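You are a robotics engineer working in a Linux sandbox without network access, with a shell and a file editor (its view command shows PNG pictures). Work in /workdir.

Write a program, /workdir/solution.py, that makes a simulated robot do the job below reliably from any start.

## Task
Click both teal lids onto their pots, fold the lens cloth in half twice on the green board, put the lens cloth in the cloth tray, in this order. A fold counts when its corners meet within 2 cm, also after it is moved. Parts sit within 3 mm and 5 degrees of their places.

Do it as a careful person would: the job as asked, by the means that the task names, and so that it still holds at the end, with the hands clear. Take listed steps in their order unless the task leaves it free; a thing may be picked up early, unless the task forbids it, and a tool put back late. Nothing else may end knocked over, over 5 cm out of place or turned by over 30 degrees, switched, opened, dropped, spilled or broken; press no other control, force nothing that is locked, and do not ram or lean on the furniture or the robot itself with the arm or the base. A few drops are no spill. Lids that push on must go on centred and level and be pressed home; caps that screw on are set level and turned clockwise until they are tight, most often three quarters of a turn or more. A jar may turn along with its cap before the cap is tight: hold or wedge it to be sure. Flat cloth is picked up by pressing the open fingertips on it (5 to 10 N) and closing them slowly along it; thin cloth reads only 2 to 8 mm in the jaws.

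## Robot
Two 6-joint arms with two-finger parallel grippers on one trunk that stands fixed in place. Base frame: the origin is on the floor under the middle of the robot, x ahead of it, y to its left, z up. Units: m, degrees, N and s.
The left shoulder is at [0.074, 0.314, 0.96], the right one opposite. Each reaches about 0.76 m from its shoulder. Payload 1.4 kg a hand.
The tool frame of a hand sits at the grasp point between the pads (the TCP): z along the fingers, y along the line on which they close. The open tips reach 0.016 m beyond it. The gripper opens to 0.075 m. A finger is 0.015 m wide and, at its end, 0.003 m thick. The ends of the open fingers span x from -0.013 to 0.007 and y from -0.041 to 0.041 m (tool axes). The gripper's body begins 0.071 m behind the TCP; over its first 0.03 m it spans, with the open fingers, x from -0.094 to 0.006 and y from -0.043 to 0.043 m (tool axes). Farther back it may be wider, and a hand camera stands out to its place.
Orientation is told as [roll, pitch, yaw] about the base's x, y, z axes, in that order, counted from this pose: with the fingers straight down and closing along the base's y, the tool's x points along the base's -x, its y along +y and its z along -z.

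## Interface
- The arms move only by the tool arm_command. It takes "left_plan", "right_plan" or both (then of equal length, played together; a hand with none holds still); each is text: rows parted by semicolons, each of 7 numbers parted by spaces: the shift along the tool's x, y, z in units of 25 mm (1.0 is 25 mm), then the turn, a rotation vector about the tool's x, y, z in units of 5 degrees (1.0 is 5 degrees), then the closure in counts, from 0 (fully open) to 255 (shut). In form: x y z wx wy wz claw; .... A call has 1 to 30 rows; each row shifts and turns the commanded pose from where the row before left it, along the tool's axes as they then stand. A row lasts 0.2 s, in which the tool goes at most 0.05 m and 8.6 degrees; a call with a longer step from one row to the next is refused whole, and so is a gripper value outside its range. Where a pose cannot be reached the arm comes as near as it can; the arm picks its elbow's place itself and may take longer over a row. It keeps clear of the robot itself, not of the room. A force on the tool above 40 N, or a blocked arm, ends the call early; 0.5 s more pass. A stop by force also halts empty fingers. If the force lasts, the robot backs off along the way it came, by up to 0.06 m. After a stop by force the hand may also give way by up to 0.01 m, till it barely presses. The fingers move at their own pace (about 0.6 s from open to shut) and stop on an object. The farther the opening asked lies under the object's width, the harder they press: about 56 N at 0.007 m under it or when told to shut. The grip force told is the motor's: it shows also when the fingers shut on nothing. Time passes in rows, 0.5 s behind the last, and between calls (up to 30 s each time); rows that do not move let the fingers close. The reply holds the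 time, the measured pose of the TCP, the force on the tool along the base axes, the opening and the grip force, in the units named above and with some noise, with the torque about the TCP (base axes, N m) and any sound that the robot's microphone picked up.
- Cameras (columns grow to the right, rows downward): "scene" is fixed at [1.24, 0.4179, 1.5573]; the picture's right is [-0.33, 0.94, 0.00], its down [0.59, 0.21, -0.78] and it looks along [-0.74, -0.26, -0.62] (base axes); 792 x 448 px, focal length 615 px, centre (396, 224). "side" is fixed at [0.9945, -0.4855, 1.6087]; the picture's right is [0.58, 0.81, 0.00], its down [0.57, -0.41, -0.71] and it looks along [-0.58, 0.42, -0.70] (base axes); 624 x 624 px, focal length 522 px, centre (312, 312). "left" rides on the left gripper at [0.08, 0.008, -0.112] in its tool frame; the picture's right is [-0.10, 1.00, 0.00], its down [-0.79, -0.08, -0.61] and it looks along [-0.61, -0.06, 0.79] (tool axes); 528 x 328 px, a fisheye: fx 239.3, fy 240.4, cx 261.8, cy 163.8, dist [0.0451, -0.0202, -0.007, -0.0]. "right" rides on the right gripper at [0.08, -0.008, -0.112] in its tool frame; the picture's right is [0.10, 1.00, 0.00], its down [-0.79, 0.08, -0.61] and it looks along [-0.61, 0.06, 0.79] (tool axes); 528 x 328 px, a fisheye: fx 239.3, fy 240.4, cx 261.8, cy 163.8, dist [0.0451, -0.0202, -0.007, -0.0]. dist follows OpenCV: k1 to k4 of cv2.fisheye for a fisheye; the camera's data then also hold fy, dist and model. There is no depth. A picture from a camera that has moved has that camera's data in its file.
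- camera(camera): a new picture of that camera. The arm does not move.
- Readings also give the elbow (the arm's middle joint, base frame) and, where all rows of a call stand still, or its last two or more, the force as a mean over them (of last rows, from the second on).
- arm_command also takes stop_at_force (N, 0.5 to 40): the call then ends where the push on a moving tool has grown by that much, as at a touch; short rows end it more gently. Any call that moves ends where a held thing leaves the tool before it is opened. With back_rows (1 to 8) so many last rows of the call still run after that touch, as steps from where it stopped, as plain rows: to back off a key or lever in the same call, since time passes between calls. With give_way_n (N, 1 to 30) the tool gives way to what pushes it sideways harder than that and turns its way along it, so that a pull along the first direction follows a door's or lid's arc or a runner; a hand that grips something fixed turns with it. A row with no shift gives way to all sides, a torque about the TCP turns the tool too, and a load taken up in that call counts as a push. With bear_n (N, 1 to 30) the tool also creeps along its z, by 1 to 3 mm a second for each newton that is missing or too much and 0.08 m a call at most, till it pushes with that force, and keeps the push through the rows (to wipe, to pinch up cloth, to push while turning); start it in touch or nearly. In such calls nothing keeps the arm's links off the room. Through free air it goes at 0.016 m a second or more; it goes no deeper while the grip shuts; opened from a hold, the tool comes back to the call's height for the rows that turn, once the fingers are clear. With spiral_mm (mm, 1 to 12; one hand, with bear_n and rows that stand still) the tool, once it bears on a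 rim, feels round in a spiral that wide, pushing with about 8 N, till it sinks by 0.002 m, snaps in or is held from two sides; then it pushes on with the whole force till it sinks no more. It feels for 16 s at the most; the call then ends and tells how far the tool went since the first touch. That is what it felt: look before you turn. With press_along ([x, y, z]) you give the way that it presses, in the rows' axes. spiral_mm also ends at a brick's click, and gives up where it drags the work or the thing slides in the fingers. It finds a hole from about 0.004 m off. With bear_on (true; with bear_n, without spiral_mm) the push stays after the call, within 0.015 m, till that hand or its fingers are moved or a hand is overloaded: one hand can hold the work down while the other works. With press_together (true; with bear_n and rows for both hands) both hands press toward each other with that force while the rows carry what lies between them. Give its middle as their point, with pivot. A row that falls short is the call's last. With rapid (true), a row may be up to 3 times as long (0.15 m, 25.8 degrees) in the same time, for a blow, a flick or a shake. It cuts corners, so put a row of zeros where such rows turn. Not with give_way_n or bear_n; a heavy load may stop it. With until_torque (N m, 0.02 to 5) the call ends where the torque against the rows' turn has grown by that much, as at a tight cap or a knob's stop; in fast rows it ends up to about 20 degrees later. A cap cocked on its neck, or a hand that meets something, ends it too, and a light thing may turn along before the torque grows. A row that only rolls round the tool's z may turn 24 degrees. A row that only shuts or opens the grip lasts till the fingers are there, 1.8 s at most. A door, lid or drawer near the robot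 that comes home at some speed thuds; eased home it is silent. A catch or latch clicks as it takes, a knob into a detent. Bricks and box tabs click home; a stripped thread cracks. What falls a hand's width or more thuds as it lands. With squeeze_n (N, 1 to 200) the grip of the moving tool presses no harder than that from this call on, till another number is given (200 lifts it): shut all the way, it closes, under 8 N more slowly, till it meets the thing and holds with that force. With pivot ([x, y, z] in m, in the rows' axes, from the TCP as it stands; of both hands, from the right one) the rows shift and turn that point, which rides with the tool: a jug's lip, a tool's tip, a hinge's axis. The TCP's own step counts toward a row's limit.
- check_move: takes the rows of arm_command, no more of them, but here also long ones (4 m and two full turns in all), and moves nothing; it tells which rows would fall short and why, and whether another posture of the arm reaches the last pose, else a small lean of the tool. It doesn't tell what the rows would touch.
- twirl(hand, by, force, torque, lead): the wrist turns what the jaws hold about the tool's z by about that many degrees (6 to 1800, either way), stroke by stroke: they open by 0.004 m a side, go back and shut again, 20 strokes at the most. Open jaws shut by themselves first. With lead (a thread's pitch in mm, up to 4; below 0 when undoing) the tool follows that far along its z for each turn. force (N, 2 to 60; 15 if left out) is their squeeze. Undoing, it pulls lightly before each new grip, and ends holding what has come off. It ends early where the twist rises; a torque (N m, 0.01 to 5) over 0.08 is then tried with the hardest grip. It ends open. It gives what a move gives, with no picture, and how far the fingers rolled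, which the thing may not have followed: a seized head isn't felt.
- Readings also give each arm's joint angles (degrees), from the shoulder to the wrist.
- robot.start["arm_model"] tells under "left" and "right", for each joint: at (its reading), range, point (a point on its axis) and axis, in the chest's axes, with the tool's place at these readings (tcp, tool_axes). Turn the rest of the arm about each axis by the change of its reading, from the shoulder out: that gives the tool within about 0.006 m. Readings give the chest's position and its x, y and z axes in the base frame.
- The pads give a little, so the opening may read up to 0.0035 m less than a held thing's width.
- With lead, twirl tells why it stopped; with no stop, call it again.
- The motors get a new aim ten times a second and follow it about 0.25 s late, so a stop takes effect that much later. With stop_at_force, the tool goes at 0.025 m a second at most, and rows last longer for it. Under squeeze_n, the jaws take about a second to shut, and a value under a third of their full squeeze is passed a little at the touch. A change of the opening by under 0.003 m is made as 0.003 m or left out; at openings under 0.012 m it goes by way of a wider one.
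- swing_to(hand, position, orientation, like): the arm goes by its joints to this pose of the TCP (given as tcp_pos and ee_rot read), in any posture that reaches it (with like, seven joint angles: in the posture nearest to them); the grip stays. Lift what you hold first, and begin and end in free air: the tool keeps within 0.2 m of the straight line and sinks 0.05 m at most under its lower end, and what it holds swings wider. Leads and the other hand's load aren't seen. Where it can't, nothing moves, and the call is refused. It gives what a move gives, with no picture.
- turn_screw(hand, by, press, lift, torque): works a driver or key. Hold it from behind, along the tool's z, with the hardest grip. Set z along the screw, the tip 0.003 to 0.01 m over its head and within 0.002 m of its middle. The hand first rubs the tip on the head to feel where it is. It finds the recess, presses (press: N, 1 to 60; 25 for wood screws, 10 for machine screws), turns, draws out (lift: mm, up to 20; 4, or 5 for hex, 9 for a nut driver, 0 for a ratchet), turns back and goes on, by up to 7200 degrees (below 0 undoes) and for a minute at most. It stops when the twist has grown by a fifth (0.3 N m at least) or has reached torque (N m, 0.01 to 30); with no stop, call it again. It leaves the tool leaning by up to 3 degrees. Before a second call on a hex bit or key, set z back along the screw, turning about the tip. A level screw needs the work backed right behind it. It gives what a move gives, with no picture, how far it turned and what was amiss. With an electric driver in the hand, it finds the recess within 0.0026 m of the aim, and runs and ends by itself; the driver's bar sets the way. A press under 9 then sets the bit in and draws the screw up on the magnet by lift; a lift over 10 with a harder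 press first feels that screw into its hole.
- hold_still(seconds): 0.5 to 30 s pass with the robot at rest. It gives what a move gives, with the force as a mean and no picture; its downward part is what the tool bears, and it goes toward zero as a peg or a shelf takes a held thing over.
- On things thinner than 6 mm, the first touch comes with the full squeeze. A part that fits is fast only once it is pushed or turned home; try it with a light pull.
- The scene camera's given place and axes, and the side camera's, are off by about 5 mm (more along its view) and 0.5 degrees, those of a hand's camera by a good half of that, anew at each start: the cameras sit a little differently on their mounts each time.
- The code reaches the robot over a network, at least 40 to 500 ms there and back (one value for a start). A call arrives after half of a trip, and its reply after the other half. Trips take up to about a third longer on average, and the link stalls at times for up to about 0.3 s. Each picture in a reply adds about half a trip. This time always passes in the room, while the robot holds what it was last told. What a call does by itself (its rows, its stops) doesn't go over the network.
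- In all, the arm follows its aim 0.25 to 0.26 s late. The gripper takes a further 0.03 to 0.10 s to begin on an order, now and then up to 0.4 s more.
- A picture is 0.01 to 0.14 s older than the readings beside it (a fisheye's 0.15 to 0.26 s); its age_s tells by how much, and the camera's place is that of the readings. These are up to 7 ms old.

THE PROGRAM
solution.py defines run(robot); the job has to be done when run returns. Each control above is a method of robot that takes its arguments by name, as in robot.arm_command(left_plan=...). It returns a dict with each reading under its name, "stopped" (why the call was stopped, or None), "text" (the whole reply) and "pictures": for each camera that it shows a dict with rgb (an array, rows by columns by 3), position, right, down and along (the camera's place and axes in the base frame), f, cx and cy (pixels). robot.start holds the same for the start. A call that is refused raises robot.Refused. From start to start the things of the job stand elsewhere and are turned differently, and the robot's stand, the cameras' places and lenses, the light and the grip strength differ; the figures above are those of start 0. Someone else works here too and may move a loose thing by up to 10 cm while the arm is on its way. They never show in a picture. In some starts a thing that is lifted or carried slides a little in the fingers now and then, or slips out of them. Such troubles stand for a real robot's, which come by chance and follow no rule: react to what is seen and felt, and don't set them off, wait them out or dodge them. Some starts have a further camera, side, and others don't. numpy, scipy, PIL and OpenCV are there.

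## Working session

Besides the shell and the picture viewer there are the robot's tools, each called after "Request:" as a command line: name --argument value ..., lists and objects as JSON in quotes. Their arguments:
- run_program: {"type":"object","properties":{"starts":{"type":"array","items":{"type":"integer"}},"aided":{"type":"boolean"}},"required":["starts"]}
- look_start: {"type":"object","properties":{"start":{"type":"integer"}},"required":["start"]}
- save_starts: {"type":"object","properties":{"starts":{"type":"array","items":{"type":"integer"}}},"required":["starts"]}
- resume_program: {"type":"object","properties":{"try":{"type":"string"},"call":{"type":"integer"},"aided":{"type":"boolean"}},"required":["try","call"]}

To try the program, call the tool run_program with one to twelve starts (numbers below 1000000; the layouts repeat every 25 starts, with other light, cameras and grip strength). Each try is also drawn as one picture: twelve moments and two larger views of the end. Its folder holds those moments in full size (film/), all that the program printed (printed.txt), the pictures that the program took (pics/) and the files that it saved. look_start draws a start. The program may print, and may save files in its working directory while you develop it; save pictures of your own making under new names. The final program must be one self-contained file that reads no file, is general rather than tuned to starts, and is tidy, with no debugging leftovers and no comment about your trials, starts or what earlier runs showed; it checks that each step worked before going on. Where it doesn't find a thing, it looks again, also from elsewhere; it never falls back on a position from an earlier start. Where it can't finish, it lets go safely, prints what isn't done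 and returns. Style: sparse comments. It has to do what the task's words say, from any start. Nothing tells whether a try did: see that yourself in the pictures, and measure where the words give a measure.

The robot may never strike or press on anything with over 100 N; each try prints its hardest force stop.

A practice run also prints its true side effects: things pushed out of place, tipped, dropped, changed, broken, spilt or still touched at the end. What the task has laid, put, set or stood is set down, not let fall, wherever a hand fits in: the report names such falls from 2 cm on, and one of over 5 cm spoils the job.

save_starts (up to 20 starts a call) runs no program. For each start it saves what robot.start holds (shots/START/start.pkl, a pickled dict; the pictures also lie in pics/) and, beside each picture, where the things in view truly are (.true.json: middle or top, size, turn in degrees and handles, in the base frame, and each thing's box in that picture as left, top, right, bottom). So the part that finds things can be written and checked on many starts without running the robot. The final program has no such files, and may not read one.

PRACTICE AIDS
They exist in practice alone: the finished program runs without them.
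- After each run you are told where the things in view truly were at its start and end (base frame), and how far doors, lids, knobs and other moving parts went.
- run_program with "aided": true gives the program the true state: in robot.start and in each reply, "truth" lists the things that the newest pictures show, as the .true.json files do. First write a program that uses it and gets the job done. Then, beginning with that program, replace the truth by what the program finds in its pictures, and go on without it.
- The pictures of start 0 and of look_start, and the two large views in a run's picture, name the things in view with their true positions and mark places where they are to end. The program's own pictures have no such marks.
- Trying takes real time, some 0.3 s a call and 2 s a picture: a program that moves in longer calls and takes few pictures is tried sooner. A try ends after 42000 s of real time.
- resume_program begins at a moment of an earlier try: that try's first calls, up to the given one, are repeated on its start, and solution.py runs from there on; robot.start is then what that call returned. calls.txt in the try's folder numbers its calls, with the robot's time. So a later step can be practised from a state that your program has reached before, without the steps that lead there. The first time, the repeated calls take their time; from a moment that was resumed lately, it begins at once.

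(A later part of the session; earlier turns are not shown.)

```bash
cd /workdir/dev; cat src/d_see.py; sed -n 1,260p src/f_cloth.py
```

```text
# ---------------------------------------------------------------- seeing the cloth

SIDE, PILE_Z = 0.318, BOARD_Z + 0.003
TOP = Plan((0.2, -0.76), (0.86, 0.76), 0.002)


def cloth_map(view, board, level=None):
    """Cells of TOP that a picture shows as cloth, and those that it shows as bare board or wood."""
    beyond = board.beyond(TOP.xy)
    image, seen = TOP.draw(view, view.smooth(0.6), level or board.height(TOP.xy) + 0.002)
    r, g, b = image.transpose(2, 0, 1)
    tint = np.dstack([r - (g + b) / 2, 0.866 * (g - b)]) / (image.max(-1) + 8)[..., None]
    hue, strength = np.degrees(np.arctan2(tint[..., 1], tint[..., 0])), norm(tint)
    glare = r > 244
    warm = seen & (hue > 20) & (hue < 66) & (strength > 0.2)

    def usual(cells, otherwise):
        return np.median(tint[cells], 0) if cells.sum() > 200 else otherwise

    def off(colour, palest, deepest):
        share = np.clip(tint @ colour / (colour @ colour), palest, deepest)
        return norm(tint - share[..., None] * colour)

    def blueness(t):
        return (1 - t[..., 0] - t[..., 1] / 1.732) / (1.01 - t[..., 0] + t[..., 1] / 1.732)

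    wood = usual(warm & (beyond > 0.01) & (strength < np.quantile(strength[warm], 0.97)) & (
        np.abs(board.local(TOP.xy)[..., 0]) < 0.3), 0.38 * toward(36))
    yellow = usual(opened(warm & (hue > bearing(wood) + 4) & (strength > norm(wood) + 0.1), 2),
                   0.58 * toward(bearing(wood) + 11))
    from_cloth, from_wood = off(yellow, 0.55, 1.4), off(wood, 0.1, 1.7)
    on_board = (hue > 20) & (hue < 72) & (strength > 0.17)
    on_wood = (from_cloth < 0.09) & np.where(glare, blueness(tint) < blueness(0.6 * yellow + 0.4 * wood), from_cloth < from_wood)
    cloth = seen & np.where(beyond < -0.005, on_board, on_wood)
    cloth &= r > 0.4 * np.quantile(r[warm], 0.8)
    green = (hue > 80) & (strength > 0.1) & (beyond < 0.005) & (g > 40)
    return cloth, seen & ~cloth & (green | (from_wood < 0.06) & (r > 60) & (strength > 0.12) & (beyond > -0.005))


class Shape:
    """The cloth's outline from above; what any picture shows as bare is left out, and what none shows is as before."""

    def __init__(self, maps, before=None):
        cloth, bare = (np.any(parts, 0) for parts in zip(*maps))
        if before is not None:
            cloth |= before.mask
        parts = blobs(opened(ndimage.binary_fill_holes(closed(opened(cloth & ~bare, 2), 2)), 2), 0.004 / TOP.cell ** 2)
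        if not parts:
            raise Trouble("the cloth could not be found")
        self.mask = parts[0]
        self.area = self.mask.sum() * TOP.cell ** 2
        self.middle = TOP.xy[self.mask].mean(0)
        points = ndimage.gaussian_filter1d(TOP.place(outline(self.mask)), 1.2, axis=0, mode="wrap")[::-1]
        run = np.r_[0, np.cumsum(norm(np.diff(points, axis=0)))]
        self.rim = np.c_[tuple(np.interp(np.arange(0, run[-1], TOP.cell), run, points[:, k]) for k in (0, 1))]

    def depth(self, xy):
        """How far within the outline these places lie."""
        contour = self.rim.astype(np.float32)
        return np.array([cv2.pointPolygonTest(contour, tuple(map(float, p)), True) for p in np.reshape(xy, (-1, 2))])

    def along(self, index, length):
        return self.rim[int(round(index + length / TOP.cell)) % len(self.rim)]

    def tips(self):
        ahead, behind = (unit(np.roll(self.rim, k, 0) - self.rim) for k in (-12, 12))
        convex = ahead[:, 0] * behind[:, 1] > ahead[:, 1] * behind[:, 0]
        sharp = np.where(convex, (ahead * behind).sum(1), -1)
        peaks = (sharp == ndimage.maximum_filter1d(sharp, 21, mode="wrap")) & (sharp > -0.7)
        return [Tip(self.rim, i) for i in np.flatnonzero(peaks)]

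    def farthest(self, way):
        """The tip that lies farthest along that bearing, or the outline's end where it is blunt."""
        end = Tip(self.rim, np.argmax(self.rim @ toward(way)))
        return max(self.tips() + [end], key=lambda tip: tip.place @ toward(way) - 0.02 * (tip is end))


def fit_line(points):
    """A point of the line through these points, and its direction from the first to the last."""
    middle = points.mean(0)
    way = np.linalg.svd(points - middle, full_matrices=False)[2][0]
    return middle, way * np.sign(way @ (points[-1] - points[0]))


def meeting(a, b):
    return a[0] + a[1] * ((b[0] - a[0]) @ across(b[1])) / (a[1] @ across(b[1]) + 1e-9)


class Tip:
    """A point of the outline, with the ways its two edges leave it and how far they run straight."""

    def __init__(self, rim, index):
        self.index = index
        sides = [rim[(index + sense * np.arange(len(rim) // 2)) % len(rim)] for sense in (1, -1)]
        lines = [fit_line(side[4:20]) for side in sides]
        self.ways = [line[1] for line in lines]
        self.angle = np.degrees(np.arccos(np.clip(self.ways[0] @ self.ways[1], -1, 1)))
        self.inward = unit(self.ways[0] + self.ways[1])
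        self.place = meeting(*lines) if norm(meeting(*lines) - rim[index]) < 0.01 else rim[index]
        self.runs = [TOP.cell * next((k for k in range(8, len(side)) if np.abs(
            (side[3:k] - side[3]) @ across(unit(side[k] - side[3]))).max() > 0.003 + k * TOP.cell / 40), len(side))
            for side in sides]


class Box(Board):
    """The rectangle that fits most of an outline, with its yaw near the given one."""

    def __init__(self, rim, yaw):
        angle = cv2.minAreaRect((rim * 1000).astype(np.float32))[2]
        super().__init__((0, 0), yaw + wrap(angle - yaw, 90))
        low, high = self.local(rim).min(0), self.local(rim).max(0)

        def misses(x):
            self.centre, self.half, self.yaw = x[:2], x[2:4], 300 * x[4]
            return self.beyond(rim)

        guess = np.r_[self.place((low + high) / 2), (high - low) / 2 - 0.003, self.yaw / 300]
        self.ragged = np.quantile(np.abs(misses(least_squares(misses, guess, loss="soft_l1", f_scale=0.001).x)), 0.9)
        self.rim = self.local(rim)

    def span(self, axis, part):
        """Size along an axis, measured that part of the way out along the other."""
        near = self.rim[np.abs(self.rim[:, 1 - axis] - part * self.half[1 - axis]) < 0.02, axis]
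        return np.median(near[near > 0]) - np.median(near[near < 0]) if (near > 0).any() and (near < 0).any() else 0.0


# ---------------------------------------------------------------- handling the cloth

RIGHT_PLACES = [(0.45, -0.35), (0.5, -0.1), (0.42, -0.55), (0.62, -0.35)]


def leaning(hand, p, yaw, tilt=0.0):
    """Pose with the fingertips at p and about that yaw and tilt, leaning outward no more than reach asks."""
    out = heading(hand, p)
    R = aim(np.clip(wrap(yaw - out), -100, 100), tilt)
    poses = [with_tip_at(p, rot_z(out) @ rot_y(-lean) @ R) for lean in np.r_[0:100:2.5, 0:-40:-2.5]]
    return max(poses, key=lambda pose: min(leeway(hand, *pose), 4))


def touching(p, R):
    """Pose in which the lowest edge of the fingers' ends lies at p."""
    return p - R @ (TIP + vec(min(0.01, -R[2, 0] * 0.07), 0, 0)), R


def rolled(p, yaw, roll, tilt):
    """Pose of the left hand with the fingers leaning right of that yaw by roll, or by more if reach asks."""
    poses = [with_tip_at(p, rot_z(yaw) @ rot_x(-lean) @ aim(0, tilt)) for lean in np.arange(roll, 61, 2.5)]
    return max(poses, key=lambda pose: min(leeway("left", *pose), 3))


def least_tilt(hand, xy, yaw, least=0.0):
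    for tilt in np.arange(least, 41, 2.5):
        if all(leeway(hand, *touching(at(xy, z), aim(yaw, tilt))) > 1 for z in (TABLE_Z, BOARD_Z + 0.03)):
            return tilt
    return np.inf


class Handling:
    """Pinches, carries and lays the cloth. A hand's pull is the bearing along which the cloth leaves it."""

    ROLL, TILT = 40, 36

    def __init__(self, arms, board, pots=()):
        self.arms, self.board, self.pots = arms, board, pots
        self.attempt, self.chance = 0, np.random.default_rng(0)
        self.held = {}  # For each hand that holds, its yaw less its pull.
        self.shape = self.view = None

    def see(self, hand=None, near=None, level=None):
        """The outline in the scene camera's picture, and in one that a free hand takes from above."""
        arms = self.arms
        maps = [cloth_map(arms.look("scene"), self.board, level)]
        if hand:
            arms.reach({hand: overhead(arms, hand, at(Shape(maps).middle if near is None else near, BOARD_Z), 0.35)})
            self.view = arms.look(hand)
            maps.append(cloth_map(self.view, self.board, level))
        self.shape = Shape(maps)
        return self.shape

    def locate(self):
        for hand, places in (("right", RIGHT_PLACES), ("left", LEFT_PLACES)):
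            for view in views(self.arms, hand, places):
                with suppress(Trouble):
                    return Shape([cloth_map(view, self.board)]).middle
            self.arms.park(hand)
        raise Trouble("the cloth could not be found")

    def see_again(self, hand):
        return Shape([cloth_map(self.arms.look(hand), self.board)], self.shape)

    def spot(self, x, y, height):
        return at(self.board.place((x, y)), BOARD_Z + height)

    def holds(self, hand):
        return self.arms.width(hand) > 0.0005

    def check(self, stopped=None):
        if stopped or not all(self.holds(hand) for hand in self.held):
            raise Trouble(stopped or "the cloth is not in the fingers")

    def toe(self, hand):
        p, R = self.arms.pose(hand)
        return p + R @ (TIP + vec(0.01, 0, 0))

    def shut(self, hands, force):
        """Press the open fingertips on the cloth and close them slowly."""
        arms = self.arms
        for rows in (5, 1, 1):
            arms.press({hand: -force * UP for hand in hands}, pace=2)
            if not arms.grip({hand: 0.0 for hand in hands}, rows, squeeze_n=200):
                break
            arms.opening.update({hand: arms.width(hand) for hand in hands})
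        arms.relax(*hands)

    def footing(self, shape, xy, yaw, width, margin):
        """The nearest place where both open fingertips come down on cloth and on one level, if there is one."""
        steps = np.mgrid[-8:9, -8:9].reshape(2, -1).T * 0.004
        for step in steps[np.argsort(norm(steps))]:
            toes = xy + step + np.outer((-1, 1), toward(yaw + 90)) * (width / 2 - 0.003)
            beyond = self.board.beyond(toes)
            if shape.depth(toes).min() > margin and (beyond.max() < -0.005 or beyond.min() > 0.008):
                return xy + step
        return None

    def level_grip(self, hand, xy, ridges, turn=0.0):
        """Place, yaw and tilt for level jaws that pinch up a ridge along one of these bearings and can then turn."""
        out = heading(hand, xy)
        yaws = np.add.outer(ridges, np.arange(-180, 180, 7.5))
        costs = (2 * np.abs(wrap(yaws - np.c_[ridges], 180)) + np.maximum(np.abs(wrap(yaws + turn - out)) - 90, 0)
                 + np.abs(wrap(yaws - out)) / 20 + 5 * np.c_[:len(ridges)])
        grips = ((xy, wrap(yaw), least_tilt(hand, xy, yaw)) for yaw in yaws.ravel()[np.argsort(costs.ravel())])
        for grip in islice((grip for grip in grips if grip[2] < 45), 12):
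            if self.arms.fits(hand, touching(at(xy, BOARD_Z), aim(*grip[1:]))):
                return grip
        return None

    def pinch(self, grips, marks, pulls, width=0.04, force=3.5):
        """grips hold for each hand the place, yaw and tilt of its jaws, and marks the corner that the place goes by.

        A light press takes the top layer alone; each further try presses harder, and a little farther in.
        """
        arms, places = self.arms, {}
        if not all(grips.values()):
            raise Trouble("the cloth is out of reach")

        def above(rise):
            return {hand: touching(at(places[hand], self.board.height(places[hand]) + rise), aim(yaw, tilt))
                    for hand, (_, yaw, tilt) in grips.items()}

        for harder, margin, nudge, thickest in ((0, 0.002, 0, 0.005), (2.5, 0.005, 0.005, 0.005),
                                                (5, 0.009, -0.005, 0.02), (7, 0.013, 0, 0.02)):
            self.check(arms.reach({hand: (*leaning(hand, at(xy, BOARD_Z + 0.08), yaw, tilt), width)
                                   for hand, (xy, yaw, tilt) in grips.items()}))
            for hand, (xy, yaw, _) in grips.items():
                shape = self.see_again(hand)
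                shift = min((tip.place - marks[hand] for tip in shape.tips()), key=norm, default=np.ones(2))
                place = xy + shift * (norm(shift) < 0.03) + nudge * toward(yaw + 90)
                places[hand] = self.footing(shape, place, yaw, width, margin)
                if places[hand] is None:
                    raise Trouble("the cloth is not where it was")
            self.check(arms.move({hand: [pose] for hand, pose in above(0.018).items()}, step=0.03, rest=1))
            arms.settle(above(0.015), 0.0015, 2)
            arms.move({hand: [pose] for hand, pose in above(0.003).items()}, step=0.008)
            self.shut(grips, force + harder)
            offs = {h: mm(arms.pose(h)[0] - above(0)[h][0]) for h in grips}  # DEBUG
            arms.move({hand: [pose] for hand, pose in above(0.025).items()}, step=0.012, rest=1)
            for h in grips: log(self, 'pinch', h[0], 'yaw', round(grips[h][1]), 'tilt', grips[h][2], 'shift', mm(places[h] - grips[h][0]), 'off', offs[h], 'w', arms.width(h))  # DEBUG
            # A thick bunch holds worse than a plain ridge.
            self.held.update({hand: yaw - pulls[hand] for hand, (_, yaw, _) in grips.items()
                              if 0.0009 < arms.width(hand) < thickest})
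            grips = {hand: grip for hand, grip in grips.items() if hand not in self.held}
            if not grips:
                return
            arms.grip({hand: width for hand in grips}, 2)
        raise Trouble("the cloth would not be pinched up")

    def pull(self, hand):
        return bearing(self.arms.aimed(hand)[1][:, 1]) - 90 - self.held[hand]

    def pose(self, hand, p, pull):
        return leaning(hand, p, pull + self.held[hand])

    def carry(self, paths, step=0.03, rest=0):
        """paths hold for each hand a list of the fingertips' places and pulls."""
        self.check(self.arms.move({hand: [self.pose(hand, *point) for point in path] for hand, path in paths.items()},
                                  step=step, rest=rest))

    def let_go(self, *hands, back=(0, 0), width=0.03):
        """Open, draw the fingers back and up out of the cloth, and park."""
        arms = self.arms
        arms.grip({hand: width for hand in hands}, 3)
        arms.move({hand: [(*self.pose(hand, arms.tip(hand) + at(back, rise), self.pull(hand)), opening)
                          for rise, opening in ((0.015, width), (0.04, 0.045), (0.08, 0.045))]
                   for hand in hands}, step=0.025)
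        for hand in hands:
            del self.held[hand]
        arms.park(*hands)

    def drape(self, hand, turn=0.0):
        """Hang the cloth from one hand and draw it out to the right over the board."""
        arms, depth, length = self.arms, -0.06, 0.43
        first = np.clip(0.14 - 0.5 * self.board.centre[1], 0.14, 0.23)
        last = first - length - 0.05 if hand == "right" else -0.12
        here, yaw = arms.tip(hand), self.pull(hand) + self.held[hand]
        start = self.spot(depth, first, length + 0.06)
        arms.go(hand, *(leaning(hand, at(here + (start - here) * t, max(z, here[2])), yaw)
                        for t, z in ((0, 0.88), (0.15, 1.05), (0.4, start[2]))), step=0.03)
        yaw = np.clip(wrap(self.board.yaw + 90 + self.held[hand] + turn), -45, 70 if hand == "right" else 20)
        arms.swing({hand: leaning(hand, start, yaw)}, rest=3)
        path = [self.spot(depth, first + y * (last - first), 0.02 + z * length)
                for y, z in ((0, 1), (0.15, 0.88), (0.4, 0.7), (0.6, 0.48), (0.8, 0.25), (1, 0))]
        return arms.go(hand, *(leaning(hand, p, yaw) for p in path), step=0.03, rest=1)

    def set_down(self):
        """Lay whatever is still held on the board, and clear the hands."""
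        arms = self.arms
        self.held = {hand: self.held.get(hand, 0.0) for hand in HANDS if arms.opening[hand] == 0 and self.holds(hand)}
        for hand in HANDS:
            if hand not in self.held:
                p, R = arms.aimed(hand)
                arms.go(hand, (p, R, 0.03), (at(p, max(p[2], 0.87)), R))
                arms.park(hand)
        for hand in self.held:
            tip = arms.tip(hand)
            if len(self.held) == 1 and (tip[2] > BOARD_Z + 0.05 or self.board.local(tip)[1] > BOARD_HALF[1] + 0.01):
                self.drape(hand)
        if self.held:
            arms.move({hand: [self.pose(hand, at(arms.tip(hand), BOARD_Z + 0.015), self.pull(hand))]
                       for hand in self.held}, step=0.02)
            self.let_go(*self.held)

    def carry_both(self, path, span, **options):
        """path holds the places midway between the hands, and the bearings from the right one to the left."""
        self.carry({hand: [(p + sense * at(toward(line), 0) * span / 2, line + 90 + 90 * sense) for p, line in path]
                    for hand, sense in zip(HANDS, (1, -1))}, **options)

    def lift(self, length, span, depth, aside):
        left, right = self.arms.tip("left"), self.arms.tip("right")
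        middle, way, yaw = (left + right) / 2, bearing(left - right), self.board.yaw + 90
        self.carry_both([(middle + 0.25 * length * UP, way), (middle + 0.75 * length * UP, way + 0.3 * wrap(yaw - way)),
                         (self.spot(depth, aside, length + 0.04), yaw)], span)

    def stretch(self):
        """Draw the hands apart till the taut cloth holds them back; that opens folds that its weight does not."""
        arms, first, asked = self.arms, self.span(), 0.0
        apart, spans = at(toward(self.board.yaw + 90), 0) / 2, [mm(first)]
        while first + asked - self.span() < 0.02 and self.span() < 0.385:
            self.check(arms.shift({"left": 0.016 * apart, "right": -0.016 * apart}))
            asked += 0.016
            spans.append(mm(self.span()))  # DEBUG
        back = first + asked - self.span() - 0.004
        log(self, 'stretch', spans)  # DEBUG
        span = self.span()
        self.check(arms.shift({"left": -back * apart, "right": back * apart}))
        return span

    def lay(self, length, end, span, aside):
        """Trail the hanging cloth over the board toward the robot, till the hands are at that depth."""
        height, yaw = length + 0.03, self.board.yaw + 90
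        far = min(end + 1.3 * height, 0.17)
        self.carry_both([(self.spot(far, aside, height), yaw)], span, rest=3)
        note(self, 'hung', 'span', mm(span), mm(self.span()))  # DEBUG
        self.carry_both([(self.spot(far + (end - far) * t, aside, height + (0.01 - height) * t), yaw)
                         for t in (0.25, 0.5, 0.75, 1)], span, rest=1)

    def span(self):
        return norm(self.arms.tip("left") - self.arms.tip("right"))

    def take_faces(self, x, width):
        """Bring one finger under what juts over the board's left edge, and close the other on top of it."""
        arms, hand = self.arms, "left"

        def pose(out, z, opening=width):
            p = at(self.board.place((x, BOARD_HALF[1] + out)), TABLE_Z + z)
            R = rolled(p, self.board.yaw, self.ROLL, self.TILT)[1]
            return (*touching(p - R[:, 1] * opening / 2, R), opening)

        self.check(arms.swing({hand: pose(0.028, 0.11)}) or arms.go(hand, pose(0.028, 0.02), rest=1))
        arms.settle({hand: pose(0.028, 0.015)}, 0.001, 2)
        arms.go(hand, pose(0.028, 0.003), step=0.006)
        arms.press({hand: -2 * UP})
        z = (arms.pose(hand)[0] - pose(0.028, 0)[0])[2] + 0.001
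        arms.relax(hand)
        for z in z + vec(0.0005, 0.0025, 0.0045):
```

```bash
cd /workdir/dev; sed -n 261,520p src/f_cloth.py; cat src/dbg.py src/g_u.py; cat b; cat src/e_cal.py; grep -n "def begin" -A22 src/*.py | head -60
```

```text
            if not arms.go(hand, pose(0.028, z), pose(0.001, z), step=0.008, rest=1, stop_at_force=12):
                break
        else:
            raise Trouble("the way under the cloth is barred")
        arms.settle({hand: pose(0, z)}, 0.001, 2, stop_at_force=12)
        off = mm(arms.pose(hand)[0] - pose(0, z)[0]); arms.look(hand); arms.look('scene')  # DEBUG
        arms.go(hand, pose(0, z + 0.013), pose(-0.005, z + 0.016, 0.6 * width), pose(-0.008, z + 0.017, 0.012),
                pose(-0.008, z + 0.017, 0), step=0.005, rest=3)
        arms.grip({hand: 0.0}, squeeze_n=200)
        log(self, 'faces z', mm(z), off, 'w', arms.width(hand)); arms.look(hand)  # DEBUG
        if not self.holds(hand):
            raise Trouble("the fingers did not get under the cloth")
        self.held[hand] = 0.0


class Cloth(Handling):
    """Spreads the cloth, folds it twice and lays it in the tray; what goes wrong is begun anew."""

    NEAREST_X, OVERHANG, INSET = 0.335, 0.011, 0.06
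    free_corner = None  # The way, on the board, in which a corner is known to lie on top.

    def run(self, tries=20):
        for self.attempt in range(tries):
            near = self.locate()
            try:
                self.spread(near)
                self.halve()
                self.quarter()
                again('board')  # DEBUG
                self.put_away()
                again('tray')  # DEBUG
                return
            except Trouble as trouble:
                note(self, 'SLIP', trouble)  # DEBUG
                print(f"Beginning the cloth anew: {trouble}.")
                self.set_down()
                if self.arms.robot.t > LIMIT: return  # DEBUG
        raise Trouble("the cloth would not fold neatly")

    # ------------------------------------------------------------ spreading

    def corner_grip(self, hand, tip):
        """A ridge along one of its edges leaves a corner smooth."""
        sense, pull = 1 if hand == "left" else -1, self.pull_at(hand, tip)
        return self.level_grip(hand, tip.place + 0.033 * tip.inward, bearing(tip.inward) + vec(45, -45) * sense,
                               self.board.yaw - 90 * sense - pull)

    def pull_at(self, hand, tip):
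        return bearing(self.arms.tip(OTHER[hand])[:2] - tip.place if self.held else tip.inward)

    def pinch_corner(self, hand, tip, grip=None):
        pull, other = self.pull_at(hand, tip), OTHER[hand]
        self.pinch({hand: grip or self.corner_grip(hand, tip)}, {hand: tip.place}, {hand: pull})
        if other in self.held:
            self.held[other] += self.pull(other) - (pull + 180)

    def trail(self):
        """Draw the cloth out from the right hand, and take the corner that trails with the left."""
        arms = self.arms
        for turn, least in ((0, 62), (-45, 40), (-90, 40)):
            self.check(self.drape("right", turn))
            tip = self.see("left", self.board.place((-0.06, 0.04))).farthest(self.board.yaw + 90)
            note(self, 'trail', tipinfo(self, tip, 'right'))  # DEBUG
            place = tip.place + 0.033 * tip.inward
            if tip.angle > least and norm(place - arms.tip("right")[:2]) > 0.22 and self.board.local(place)[0] > -0.145:
                grip = self.corner_grip("left", tip)
                if grip:
                    return self.pinch_corner("left", tip, grip)
            arms.park("left")
        raise Trouble("no corner came out")

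    def next_corner(self, hand):
        """Take a corner that hung low, and so lies far, while the other hand keeps its hold."""
        sense, other = 1 if hand == "left" else -1, self.arms.tip(OTHER[hand])[:2]
        way = toward(self.board.yaw + 25 * sense)
        for tip in sorted(self.shape.tips(), key=lambda tip: abs(tip.angle - 90) / 1000 - tip.place @ way):
            gap = tip.place + 0.033 * tip.inward - other
            if norm(gap) > 0.19 and sense * gap[1] > 0.02 and self.board.local(tip.place)[0] > -0.12:
                grip = self.corner_grip(hand, tip)
                if grip:
                    note(self, 'triangle', hand, tipinfo(self, tip, OTHER[hand]))  # DEBUG
                    return self.pinch_corner(hand, tip, grip)
        raise Trouble("no further corner is in reach")

    def first_tip(self, hand, near):
        """The corner known to lie free, else a square one near the robot; a new try may begin elsewhere."""
        def cost(tip):
            place = tip.place + 0.033 * tip.inward
            return (norm(tip.place) + max(abs(tip.angle - 90) - 15, 0) / 100 + self.chance.uniform(0, 0.2) * bool(self.attempt)
                    + 10 * max(-0.16 - self.board.local(place)[0], 0) * bool(self.attempt)
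                    + 10 * max(norm(place - BASE[hand][:2]) - 0.58, 0) + sum(norm(place - pot) < 0.08 for pot in self.pots))

        shape, way, self.free_corner = self.see(hand, near), self.free_corner, None
        return shape.farthest(self.board.yaw + way) if way else min(shape.tips() + [shape.farthest(180)], key=cost)

    def far_corners(self):
        corners = [self.shape.farthest(self.board.yaw + sense * 45) for sense in (1, -1)]
        square = all(abs(tip.angle - 90) < 20 for tip in corners) and self.shape.area > 0.78 * SIDE ** 2
        note(self, 'flat', 'area', round(self.shape.area / SIDE ** 2, 2), 'across', mm(norm(corners[0].place - corners[1].place)), *[tipinfo(self, t) for t in corners])  # DEBUG
        return corners if square and abs(norm(corners[0].place - corners[1].place) - SIDE) < 0.016 else None

    def spread(self, near):
        """Each hanging brings out a further corner, till the hands hold two that are neighbours."""
        if self.board.local(near)[1] > 0.15:
            self.arms.park("right")
            self.pinch_corner("left", self.first_tip("left", near))
            self.check(self.drape("left"))
            self.let_go("left")
            near, self.free_corner = self.locate(), -90
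        self.arms.park("left")
        tip = self.first_tip("right", near)
        note(self, 'first', tipinfo(self, tip))  # DEBUG
        self.pinch_corner("right", tip)
        self.trail()
        aside = np.clip(-0.09 - self.board.centre[1], -0.07, -0.01)
        hops = ["right", "left", "left", "right", "right", "left"]
        while hops:
            hand = hops.pop(0)
            self.lift(0.28, self.span(), 0, aside)
            span = self.stretch()
            self.lay(*((0.21, -0.16, span, aside) if span > 0.33 else (0.29, -0.175, span, 0)))
            self.let_go(hand)
            self.see(hand, self.board.place((0.02, 0.07 if hand == "left" else -0.07)))
            if self.far_corners():
                self.arms.park(hand)
                return self.let_go(OTHER[hand])
            if hops:
                self.next_corner(hand)
        raise Trouble("the cloth did not spread flat")

    # ------------------------------------------------------------ folding

    def lane(self):
        """The depth at which the middle of the folded cloth passes in front of the pots' holder."""
        a, b = self.board.local(np.array(self.pots))
        return min((a + b)[0] / 2 - np.abs(unit(a - b)) @ (0.07, 0.03) - SIDE / 4 - 0.008, -0.075)

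    def halve(self):
        """Hang the flat cloth from the middles of its sides and lay it down doubled."""
        shape, corners, middles = self.see("right"), self.far_corners(), {}
        self.arms.park("right")
        log(self, 'spreadbox', boxinfo(self, Box(shape.rim, self.board.yaw)))  # DEBUG
        if not corners:
            raise Trouble("the cloth did not spread flat")
        corners = dict(zip(HANDS, corners))
        for (hand, tip), sense in zip(corners.items(), (1, -1)):
            rim = [shape.along(tip.index, sense * length) for length in np.arange(0.1, 0.3, TOP.cell)]
            middles[hand] = min(rim, key=lambda p: abs(norm(p - tip.place) - SIDE / 2))
        line = middles["left"] - middles["right"]
        way = bearing(line)
        self.pinch({hand: self.level_grip(hand, middles[hand] - sense * 0.023 * unit(line), [way], self.board.yaw + 90 - way)
                    for hand, sense in zip(HANDS, (1, -1))}, {hand: tip.place for hand, tip in corners.items()},
                   {"left": way + 180, "right": way}, 0.045, 7)
        self.free_corner = -45
        span, depth = self.span() + 0.008, max(self.NEAREST_X - self.board.centre[0], self.lane() - SIDE / 4 + 0.015, -0.175)
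        aside = BOARD_HALF[1] + self.OVERHANG - SIDE / 2
        for _ in range(3):
            self.lift(0.14, span, depth + 0.11, aside)
            self.lay(0.14, depth, span, aside)
            box = Box(self.see(level=PILE_Z).rim, self.board.yaw)
            excess = self.board.local(box.centre)[1] + SIDE / 2 - BOARD_HALF[1] - self.OVERHANG
            note(self, 'layed', 'excess', mm(excess), boxinfo(self, box))  # DEBUG
            if abs(excess) < 0.003:
                break
            aside -= np.clip(excess, -0.015, 0.015)
        self.let_go(*HANDS, back=-0.04 * toward(self.board.yaw), width=0.018)

    def jutting(self, box):
        """Depth of the middle of a box's left end, and how far that juts over the board's edge."""
        x, y = self.board.local(box.place((0, box.half[1])))
        return x, y - BOARD_HALF[1]

    def quarter(self):
        """Take the doubled cloth's left end, draw it out till its middle juts over the edge, and turn it back."""
        arms, hand, board = self.arms, "left", self.board
        box = Box(self.see(hand, level=PILE_Z).rim, board.yaw)
        x, jut = self.jutting(box)
        note(self, 'half', boxinfo(self, box), 'jut', mm(jut))  # DEBUG
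        if np.abs(2 * box.half - (SIDE / 2, SIDE)).max() > 0.018 or box.ragged > 0.012:
            raise Trouble("the first fold is uneven")
        self.take_faces(x + box.half[0] - self.INSET, 0.03)
        half, (aside, reach) = box.half[1], box.local(arms.tip(hand))
        outward, lane = at(toward(board.yaw + 90), 0), min(self.lane(), x) + aside
        tip = self.spot(lane, BOARD_HALF[1] + 0.09, 0.018)
        self.check(arms.go(hand, rolled(self.spot(lane, BOARD_HALF[1] + 0.005, 0.02), board.yaw, self.ROLL, self.TILT), step=0.012))
        for part in (0.9, 1, 1):
            self.check(arms.go(hand, rolled(tip, board.yaw, self.ROLL, self.TILT), step=0.02, rest=1))
            arms.settle({hand: rolled(tip, board.yaw, self.ROLL, self.TILT)}, 0.002, 1)
            rim = self.see("right" if part == 1 else None, board.place((lane - aside, 0.1)), PILE_Z).rim
            box = Box(rim[board.local(rim)[:, 1] < BOARD_HALF[1] - 0.04], board.yaw)
            end = box.place((0, -box.half[1]))
            draw = BOARD_HALF[1] + self.OVERHANG + 0.002 - SIDE / 2 - board.local(end)[1]
            note(self, 'drawn', mm(board.local(end)), round(box.yaw - board.yaw), mm(2 * box.half[0]), mm(box.ragged), 'tip', mm(board.local(arms.tip(hand))))  # DEBUG
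            if draw < 0.003 and part == 1:
                break
            tip = tip + part * max(draw, 0) * outward
        arms.park("right")
        fold = Board(end + half * toward(box.yaw + 90), box.yaw)
        log(self, 'reaches', mm((aside, reach)), mm(fold.local(arms.tip(hand))), 'half', mm(half))  # DEBUG
        self.flip(fold, *fold.local(arms.tip(hand)) - (0, 0.005))

    def flip(self, fold, aside, reach):
        arms, hand = self.arms, "left"
        path = [rolled(at(fold.place((aside, -y * reach)), BOARD_Z + z * reach), fold.yaw, roll, self.TILT) for y, z, roll in (
            (-0.84, 0.27, 20), (-0.55, 0.45, -3), (-0.22, 0.7, -12), (0.08, 0.85, -15),
            (0.38, 0.8, -20), (0.63, 0.6, -22), (0.85, 0.35, -25), (1, 0.15, -25))]
        self.check(arms.go(hand, *path, step=0.02, rest=1))
        arms.settle({hand: path[-1]}, 0.002, 2)
        note(self, 'laid', 'off', mm(fold.local(arms.tip(hand)) - (aside, -reach)), 'reach', mm(reach), 'roll', round(np.degrees(np.arcsin(path[-1][1][2, 1]))) * -1, cams=('scene', hand))  # DEBUG
        p, R = arms.aimed(hand)
        arms.follow({hand: [(p - at(toward(fold.yaw + 90), -abs(R[2, 1])) * w / 2, R, w) for w in (0.01, 0.02, 0.03)]})
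        del self.held[hand]
        arms.go(hand, (arms.aimed(hand)[0] - 0.04 * R[:, 2], R), rolled(arms.tip(hand) + 0.09 * UP, fold.yaw, 10, self.TILT), step=0.015)
        box = Box(self.see(hand, fold.place((0, -SIDE / 4)), PILE_Z).rim, self.board.yaw)
        note(self, 'quarter', boxinfo(self, box), 'jut', mm(self.jutting(box)[1])); closeups(self, box)  # DEBUG
        if np.abs(2 * box.half - SIDE / 2).max() > 0.018 or box.ragged > 0.01:
            raise Trouble("the second fold is uneven")

    # ------------------------------------------------------------ putting away

    def take_packet(self):
        box = Box(self.see("left", level=PILE_Z).rim, self.board.yaw)
        self.take_faces(self.jutting(box)[0] - 0.008, 0.045)

    def drag_in(self, tray):
        """Draw the cloth flat past the pots and over the rim; hung up, it would curl and fan out."""
        arms, hand, board = self.arms, "left", self.board
        x = board.local(arms.tip(hand))[0]
        lane = min(x, self.lane() - 0.008)
        legs = [[(self.spot((x + lane) / 2, 0.19, 0.03), board.yaw + 15), (self.spot(lane, 0.23, 0.03), board.yaw + 10), (self.spot(lane, 0.3, 0.035), board.yaw)],
                [(at(tray.place((0, -0.12)), tray.floor + 0.05), tray.yaw), (at(tray.place((0, -0.04)), tray.floor + 0.045), tray.yaw)],
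                [(at(tray.place((0, 0.04)), tray.floor + 0.035), tray.yaw), (at(tray.place((0, 0.075)), tray.floor + 0.025), tray.yaw)]]
        for leg, roll in zip(legs, (40, 40, 30)):
            self.check(arms.go(hand, *(rolled(p, yaw, roll, self.TILT) for p, yaw in leg), step=0.02, rest=1))
            arms.settle({hand: rolled(*leg[-1], roll, self.TILT)}, 0.003, 2)
            note(self, 'hang')  # DEBUG
        note(self, 'laid', mm(tray.local(arms.tip(hand))), cams=[hand])  # DEBUG
        arms.grip({hand: 0.014}, 3)
        del self.held[hand]
        p, R = arms.aimed(hand)
        arms.go(hand, (p - 0.03 * R[:, 2], R), (p - 0.04 * R[:, 2] + 0.06 * UP, R), step=0.012)

    def put_away(self):
        arms = self.arms
        tray = search(arms, "left", LEFT_PLACES[::-1], find_tray, "the cloth tray")
        self.take_packet()
        self.drag_in(tray)
        box = Box(self.see("left", tray.place((0, 0.01)), tray.floor + 0.006).rim, tray.yaw)
        note(self, 'tray', boxinfo(self, box), 'in tray', mm(tray.local(box.centre)), 'out', mm(tray.beyond(self.shape.rim).max())); closeups(self, box)  # DEBUG
        arms.park("left")
        if tray.beyond(self.shape.rim).max() > 0.005:
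            raise Trouble("the cloth is not wholly in the tray")
        if np.abs(2 * box.half - SIDE / 2).max() > 0.02 or box.ragged > 0.01:
            raise Trouble("the folds came undone")

import json as _json, pickle as _pickle, os as _os
LIMIT=520
AGAIN=[]
def again(where):
    if AGAIN and AGAIN[0]==where: AGAIN.pop(0); raise Trouble('again')
class Spy:
    """Development only: logs calls, keeps the truth and the pictures."""
    def __init__(s,robot):
        s.r=robot; s.start=robot.start; s.Refused=robot.Refused; s.n=0; s.f=open('log.jsonl','w'); s.g=open('notes.txt','w'); s.truth={}; s.keep(robot.start); s.t=robot.start.get('time',0); s.p=open('pics.pkl','wb')
    def keep(s,r):
        new={}
        for t in r.get('truth') or []:
            if 'centre' in t: new.setdefault(t['name'],[]).append(t)
        s.truth.update(new)
    def say(s,*a): print(f'[{s.n}] t{round(s.t)}',*a,file=s.g,flush=True)
    def __getattr__(s,name):
        def f(**k):
            r=getattr(s.r,name)(**k); s.n+=1; s.keep(r); s.t=r.get('time',s.t)
            d={a:b for a,b in r.items() if a not in('pictures','text','truth')}; d['n']=s.n; d['call']=name
            d['args']={a:(b if not a.endswith('_plan') else b.count(';')+1) for a,b in k.items()}
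            d['truth']=[t for n in('lens cloth','teal lid','lens pad holder','green board','cloth tray') for t in s.truth.get(n,[])]
            s.f.write(_json.dumps(d,default=lambda o:np.asarray(o).tolist())+'\n'); s.f.flush()
            return r
        return f
    def lids(s): return [(mm(l['centre']),l['tilt']) for l in s.truth.get('teal lid',[])]
_look=Arms.look
def _keeping(arms,name):
    v=_look(arms,name); spy=arms.robot; d=dict(v.__dict__); d['rgb']=cv2.imencode('.jpg',v.rgb[...,::-1],[cv2.IMWRITE_JPEG_QUALITY,97,cv2.IMWRITE_JPEG_SAMPLING_FACTOR,cv2.IMWRITE_JPEG_SAMPLING_FACTOR_444])[1]
    _pickle.dump((spy.n,name,d),spy.p); spy.p.flush(); return v
Arms.look=_keeping
def mm(v): return np.round(np.asarray(v)*1000).astype(int).tolist()
def cloth_truth(spy): return (spy.truth.get('lens cloth') or [None])[0]
def say_hand(arms,h,t=''):
    r=arms.reply; arms.robot.say(t,h,'tip',mm(arms.tip(h)),'F',r.get(h+'_mean force',r[h+'_force']),'w',r[h+'_width'],r['stopped'] or '')
def log(cl,*a): cl.arms.robot.say('  ',*a)
def tipinfo(cl,tip,hand=None):
    c=cloth_truth(cl.arms.robot); s=f'tip{mm(cl.board.local(tip.place))} a{round(tip.angle)} runs{mm(tip.runs)}'
    if c: d=norm(true_corners(cl)[:,:2]-cl.board.local(tip.place)); s+=f' c{d.argmin()}:{mm(d.min())}'
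    return s+(f' dist{mm(norm(tip.place-cl.arms.tip(hand)[:2]))}' if hand else '')
def boxinfo(cl,b): return f'box{mm(2*b.half)} at{mm(cl.board.local(b.centre))} yaw{b.yaw-cl.board.yaw:.0f} rag{mm(b.ragged)} wx{mm([b.span(0,k) for k in(.6,-.6)])} wy{mm([b.span(1,k) for k in(.6,-.6)])}'
def true_corners(cl):
    spy=cl.arms.robot; P=np.array(cloth_truth(spy)['own_corners']); t=(spy.truth.get('green board') or [None])[0]; B=Board(t['centre'][:2],cl.board.yaw) if t else cl.board
    return np.c_[B.local(P),P[:,2]-BOARD_Z]
def note(cl,t,*more,cams=('scene',)):
    a=cl.arms; spy=a.robot
    if t in('hung','hang','laid','primed','SLIP','straddle','scoop'):
        for c in cams: a.look(c)
    c=cloth_truth(spy); x=''
    if c:
        P=true_corners(cl); k=np.argsort(P[:,1]); x=f"{mm(P[:,:2])}"
        if t in('half','layed'): x=f'pairs {mm(P[k[2]]-P[k[3]])} {mm(P[k[0]]-P[k[1]])} span {mm(P[k[2:],1].mean()-P[k[:2],1].mean())}'
        if t in('quarter','tray','hang','laid','scoop'): Q=P[getattr(cl,'order',[0,1,2,3])]; x=f'GAP {mm(norm(P[:,None]-P[None]).max())} rel {mm((Q-Q.mean(0))[:,:3 if t=="hang" else 2])}'.replace(' ','').replace('GAP','GAP ').replace('rel',' rel')
        x+=f" open {c['lies_open']} top {mm(c['top_z']-BOARD_Z)}"
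    spy.say(t,*more,x,*[f'{h[0]}:w{a.width(h)}' for h in cl.held])
def closeups(cl,b):
    a=cl.arms; K=at(b.place(b.half*(1,-1)),BOARD_Z)
    try: a.reach({'left':(*overhead(a,'left',K+vec(-.02,.02,0),.2),.075)}); a.look('left'); log(cl,'closeup')
    except Trouble: pass
def save_cal(arms,board,key):
    _os.makedirs('/workdir/dev/cal',exist_ok=True)
    _pickle.dump(({h:(m.errors,m.mount) for h,m in arms.models.items()},arms.fixed_poses,board.centre,board.yaw),open(f'/workdir/dev/cal/{key}.pkl','wb'))
def run_key(): return _os.path.basename(_os.getcwd()).split('start')[1].split('_')[0]
def load_cal(robot):
    sh=_pickle.load(open(f'/workdir/shots/{run_key()}/start.pkl','rb'))
    keep=robot.start; robot.start=sh; arms=Arms(robot); robot.start=keep
    if 'left_tcp_pos' not in keep: keep=robot.hold_still(seconds=0.5)
    arms.reply=keep; arms.asked={h:arms.reading(h) for h in HANDS}; arms.opening={h:(0.0 if keep[h+'_finger_force']>3 else min(FULL_WIDTH,arms.width(h))) for h in HANDS}
    m,arms.fixed_poses,c,y=_pickle.load(open(f'/workdir/dev/cal/{run_key()}.pkl','rb'))
    for h in HANDS: arms.models[h].errors,arms.models[h].mount=m[h]
    return arms,Board(c,y)
def begin(robot):
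    spy=Spy(robot)
    if _os.path.exists(f'/workdir/dev/cal/{run_key()}.pkl'):
        arms,board=load_cal(spy)
        if spy.start.get('time',1)==0: arms.park(*HANDS)
    else:
        arms=Arms(spy); board=rough_board(arms.look('scene')); arms.park(*HANDS); board,ok=calibrate(arms,board); spy.say('calibrated',ok); save_cal(arms,board,run_key())
    _pickle.dump((board.centre,board.yaw),open('board.pkl','wb'))
    return arms,board
def guarded(f):
    import traceback
    try: f()
    except Exception: open('notes.txt','a').write('[0] t0 CRASH '+traceback.format_exc()[-600:].replace('\n',' | ')+'\n')

def reheld(cl):
    cl.held={h:0. for h in HANDS if cl.arms.opening[h]==0 and cl.holds(h)}
    cl.arms.look('scene'); t=cl.arms.robot.truth.get('teal lid',[]); cl.pots=[vec(*l['centre'][:2]) for l in t]
def flaps(cl,fold):
    cl.arms.look('scene'); P=np.array(cloth_truth(cl.arms.robot)['own_corners']); return np.c_[fold.local(P),P[:,2]-BOARD_Z]
PATHS=dict(round=((-.85,.4,40),(-.6,.72,30),(-.3,.92,15),(0,.98,0),(.35,.9,-10),(.6,.62,-15),(.84,.34,-20),(.99,.16,-25)),
 g=((-.85,.28,20),(-.6,.48,0),(-.3,.78,-5),(0,.96,-8),(.35,.88,-15),(.6,.65,-20),(.84,.36,-25),(.99,.16,-25)),
 low=((-.82,.26,20),(-.5,.42,-5),(-.15,.6,-15),(.15,.7,-20),(.42,.68,-25),(.66,.55,-25),(.86,.34,-25),(.99,.16,-25)),
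 g0=((-.85,.28,20),(-.6,.48,0),(-.3,.78,0),(0,.96,0),(.35,.88,0),(.6,.65,0),(.84,.36,0),(.99,.16,0)),
 low0=((-.82,.26,20),(-.5,.42,0),(-.15,.6,0),(.15,.7,0),(.42,.68,0),(.66,.55,0),(.86,.34,0),(.99,.16,0)))
def flips(cl,names,reach=.144,half=.159):
    a=cl.arms; h='left'; reheld(cl); home=a.aimed(h); B=cl.board
    for name in names:
        rim=cl.see(level=PILE_Z).rim; box=Box(rim[B.local(rim)[:,1]<BOARD_HALF[1]-.06],B.yaw); fold=Board(box.place((0,-box.half[1]))+half*toward(box.yaw+90),box.yaw)
        P=flaps(cl,fold); k=np.argsort(P[:,1]); k=np.r_[sorted(k[:2]),sorted(k[2:])]; out=[]; aside,r=fold.local(a.tip(h)); b0=mm(P[k[:2],:2])
        path=[rolled(at(fold.place((aside,-y*reach)),BOARD_Z+z*reach),fold.yaw,r,cl.TILT) for y,z,r in PATHS[name]]
        for seg in (path[:2],path[2:4],path[4:6],path[6:]):
            a.go(h,*seg,step=.02,rest=1)
            if seg[-1] is path[-1]: a.settle({h:path[-1]},.002,2)
            P=flaps(cl,fold); tip=np.r_[fold.local(a.tip(h)),a.tip(h)[2]-BOARD_Z]; out.append(mm(P[k[2:]]-tip))
        a.look(h); log(cl,name,str(('base',b0,mm(P[k[:2],:2]),'tip',mm(tip),out)).replace(' ',''))
        a.go(h,*[rolled(at(fold.place((aside,-y*reach)),BOARD_Z+z*reach),fold.yaw,r,cl.TILT) for y,z,r in ((.8,.45,0),(.4,.85,10),(0,.95,20),(-.4,.85,40),(-.8,.5,40))],home,step=.025,rest=1); a.settle({h:home},.002,1)
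def variant(options):
    """Cycles through options from run to run."""
    f='/workdir/dev/variant.txt'; k=int(open(f).read()) if _os.path.exists(f) else 0; open(f,'w').write(str(k+1)); print('variant',options[k%len(options)]); return options[k%len(options)]
def corners_now(cl):
    cl.arms.look('scene'); return str(mm(true_corners(cl))).replace(' ','')
def peel(cl,forces,swipes):
    a=cl.arms; B=cl.board; a.park(*HANDS); log(cl,'start',corners_now(cl))
    h='right'
    for force in forces:
        tip=cl.see(h).farthest(B.yaw-45); xy,yaw,tilt=cl.corner_grip(h,tip)
        ab=lambda rise: touching(at(xy,BOARD_Z+rise),aim(yaw,tilt))
        a.swing({h:(*ab(.06),.04)}); a.go(h,ab(.018),rest=1); a.settle({h:ab(.015)},.0015,2); a.go(h,ab(.004),step=.008)
        cl.shut([h],force); a.go(h,ab(.05),step=.012,rest=1); log(cl,'pinch',force,a.width(h),corners_now(cl))
        a.go(h,ab(.012),step=.012); a.grip({h:.035},3); a.go(h,ab(.08)); a.park(h); log(cl,'  after',corners_now(cl))
    h='left'
    for force in swipes:
        tip=cl.see(h).farthest(B.yaw+45); xy=tip.place+.03*tip.inward; yaw=heading(h,xy); tilt=least_tilt(h,xy,yaw)
        ab=lambda rise,d=0: touching(at(xy+d*toward(B.yaw+180),BOARD_Z+rise),aim(yaw,tilt))
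        a.swing({h:(*ab(.06),.0)}); a.go(h,ab(.018),rest=1); a.settle({h:ab(.015)},.0015,2); a.go(h,ab(.004),step=.008)
        a.press({h:-force*UP}); p,R=a.asked[h]; a.send({h:[(R.T@at(toward(B.yaw+180),0)*.008,np.zeros(3),0.)]*5}); log(cl,'swipe',force,a.force(h),corners_now(cl))
        a.asked[h]=a.reading(h); a.push[h]=np.zeros(3); a.go(h,ab(.06,.04)); a.park(h); log(cl,'  after',corners_now(cl))
#!/bin/bash
cd /workdir/dev; ./build.sh a_geo.py b_robot.py c_lids.py d_see.py f_cloth.py dbg.py "$@"
def run(robot):
    import os; print(os.getcwd(), os.listdir('.'))
    b=Bot(robot); rng=np.random.default_rng(1)
    c=np.array(b.thing('green board')[0]['centre'])
    for h in ('right','left'):
        home=b.pose(h); k=0
        while k<22:
            p=c+vec(rng.uniform(-.12,.12),rng.uniform(-.2,.2),rng.uniform(.1,.3))
            R=rz(heading(h,p))@ry(-rng.uniform(0,45))@rx(rng.uniform(-20,20))@rz(rng.uniform(-80,80))@DOWN
            p0,R0=b.pose(h)
            if min(margin(h,p0+(p-p0)*t,R0@rotv(t*logr(R0.T@R))) for t in np.linspace(0.1,1,10))<3: continue
            cam=p+R@vec(.08,0,-.112); al=R@vec(-.61,0,.79)
            if unit(c-cam)@al<0.85: continue
            b.move({h:(p,R)}); b.call({h:[[0]*7]}); b.show(h); print('   ik',np.round(ik(h,*b.pose(h))[0],1),b.last[h+'_joint angles'],np.round((b.pose(h)[0]-p)*1000,1),np.round(np.degrees(logr(b.pose(h)[1]@R.T)),1))
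            b.look(h); k+=1
        p=vec(.3,.4 if h=='left' else -.42,.98)
        b.move({h:(p,aim(heading(h,p),20))})
src/dbg.py:72:def begin(robot):
src/dbg.py-73-    spy=Spy(robot)
src/dbg.py-74-    if _os.path.exists(f'/workdir/dev/cal/{run_key()}.pkl'):
src/dbg.py-75-        arms,board=load_cal(spy)
src/dbg.py-76-        if spy.start.get('time',1)==0: arms.park(*HANDS)
src/dbg.py-77-    else:
src/dbg.py-78-        arms=Arms(spy); board=rough_board(arms.look('scene')); arms.park(*HANDS); board,ok=calibrate(arms,board); spy.say('calibrated',ok); save_cal(arms,board,run_key())
src/dbg.py-79-    _pickle.dump((board.centre,board.yaw),open('board.pkl','wb'))
src/dbg.py-80-    return arms,board
src/dbg.py-81-def guarded(f):
src/dbg.py-82-    import traceback
src/dbg.py-83-    try: f()
src/dbg.py-84-    except Exception: open('notes.txt','a').write('[0] t0 CRASH '+traceback.format_exc()[-600:].replace('\n',' | ')+'\n')
--
src/dbg_old2.py:53:def begin(robot):
src/dbg_old2.py-54-    spy=Spy(robot)
src/dbg_old2.py-55-    if _os.path.exists(f'/workdir/dev/cal/{run_key()}.pkl'):
src/dbg_old2.py-56-        arms,board=load_cal(spy)
src/dbg_old2.py-57-        if spy.start.get('time',1)==0: arms.park(*HANDS)
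src/dbg_old2.py-58-    else:
src/dbg_old2.py-59-        arms=Arms(spy); board=rough_board(arms.look('scene')); arms.park(*HANDS); board,ok=calibrate(arms,board); print('calibrated',ok); save_cal(arms,board,run_key())
src/dbg_old2.py-60-    return arms,board
```

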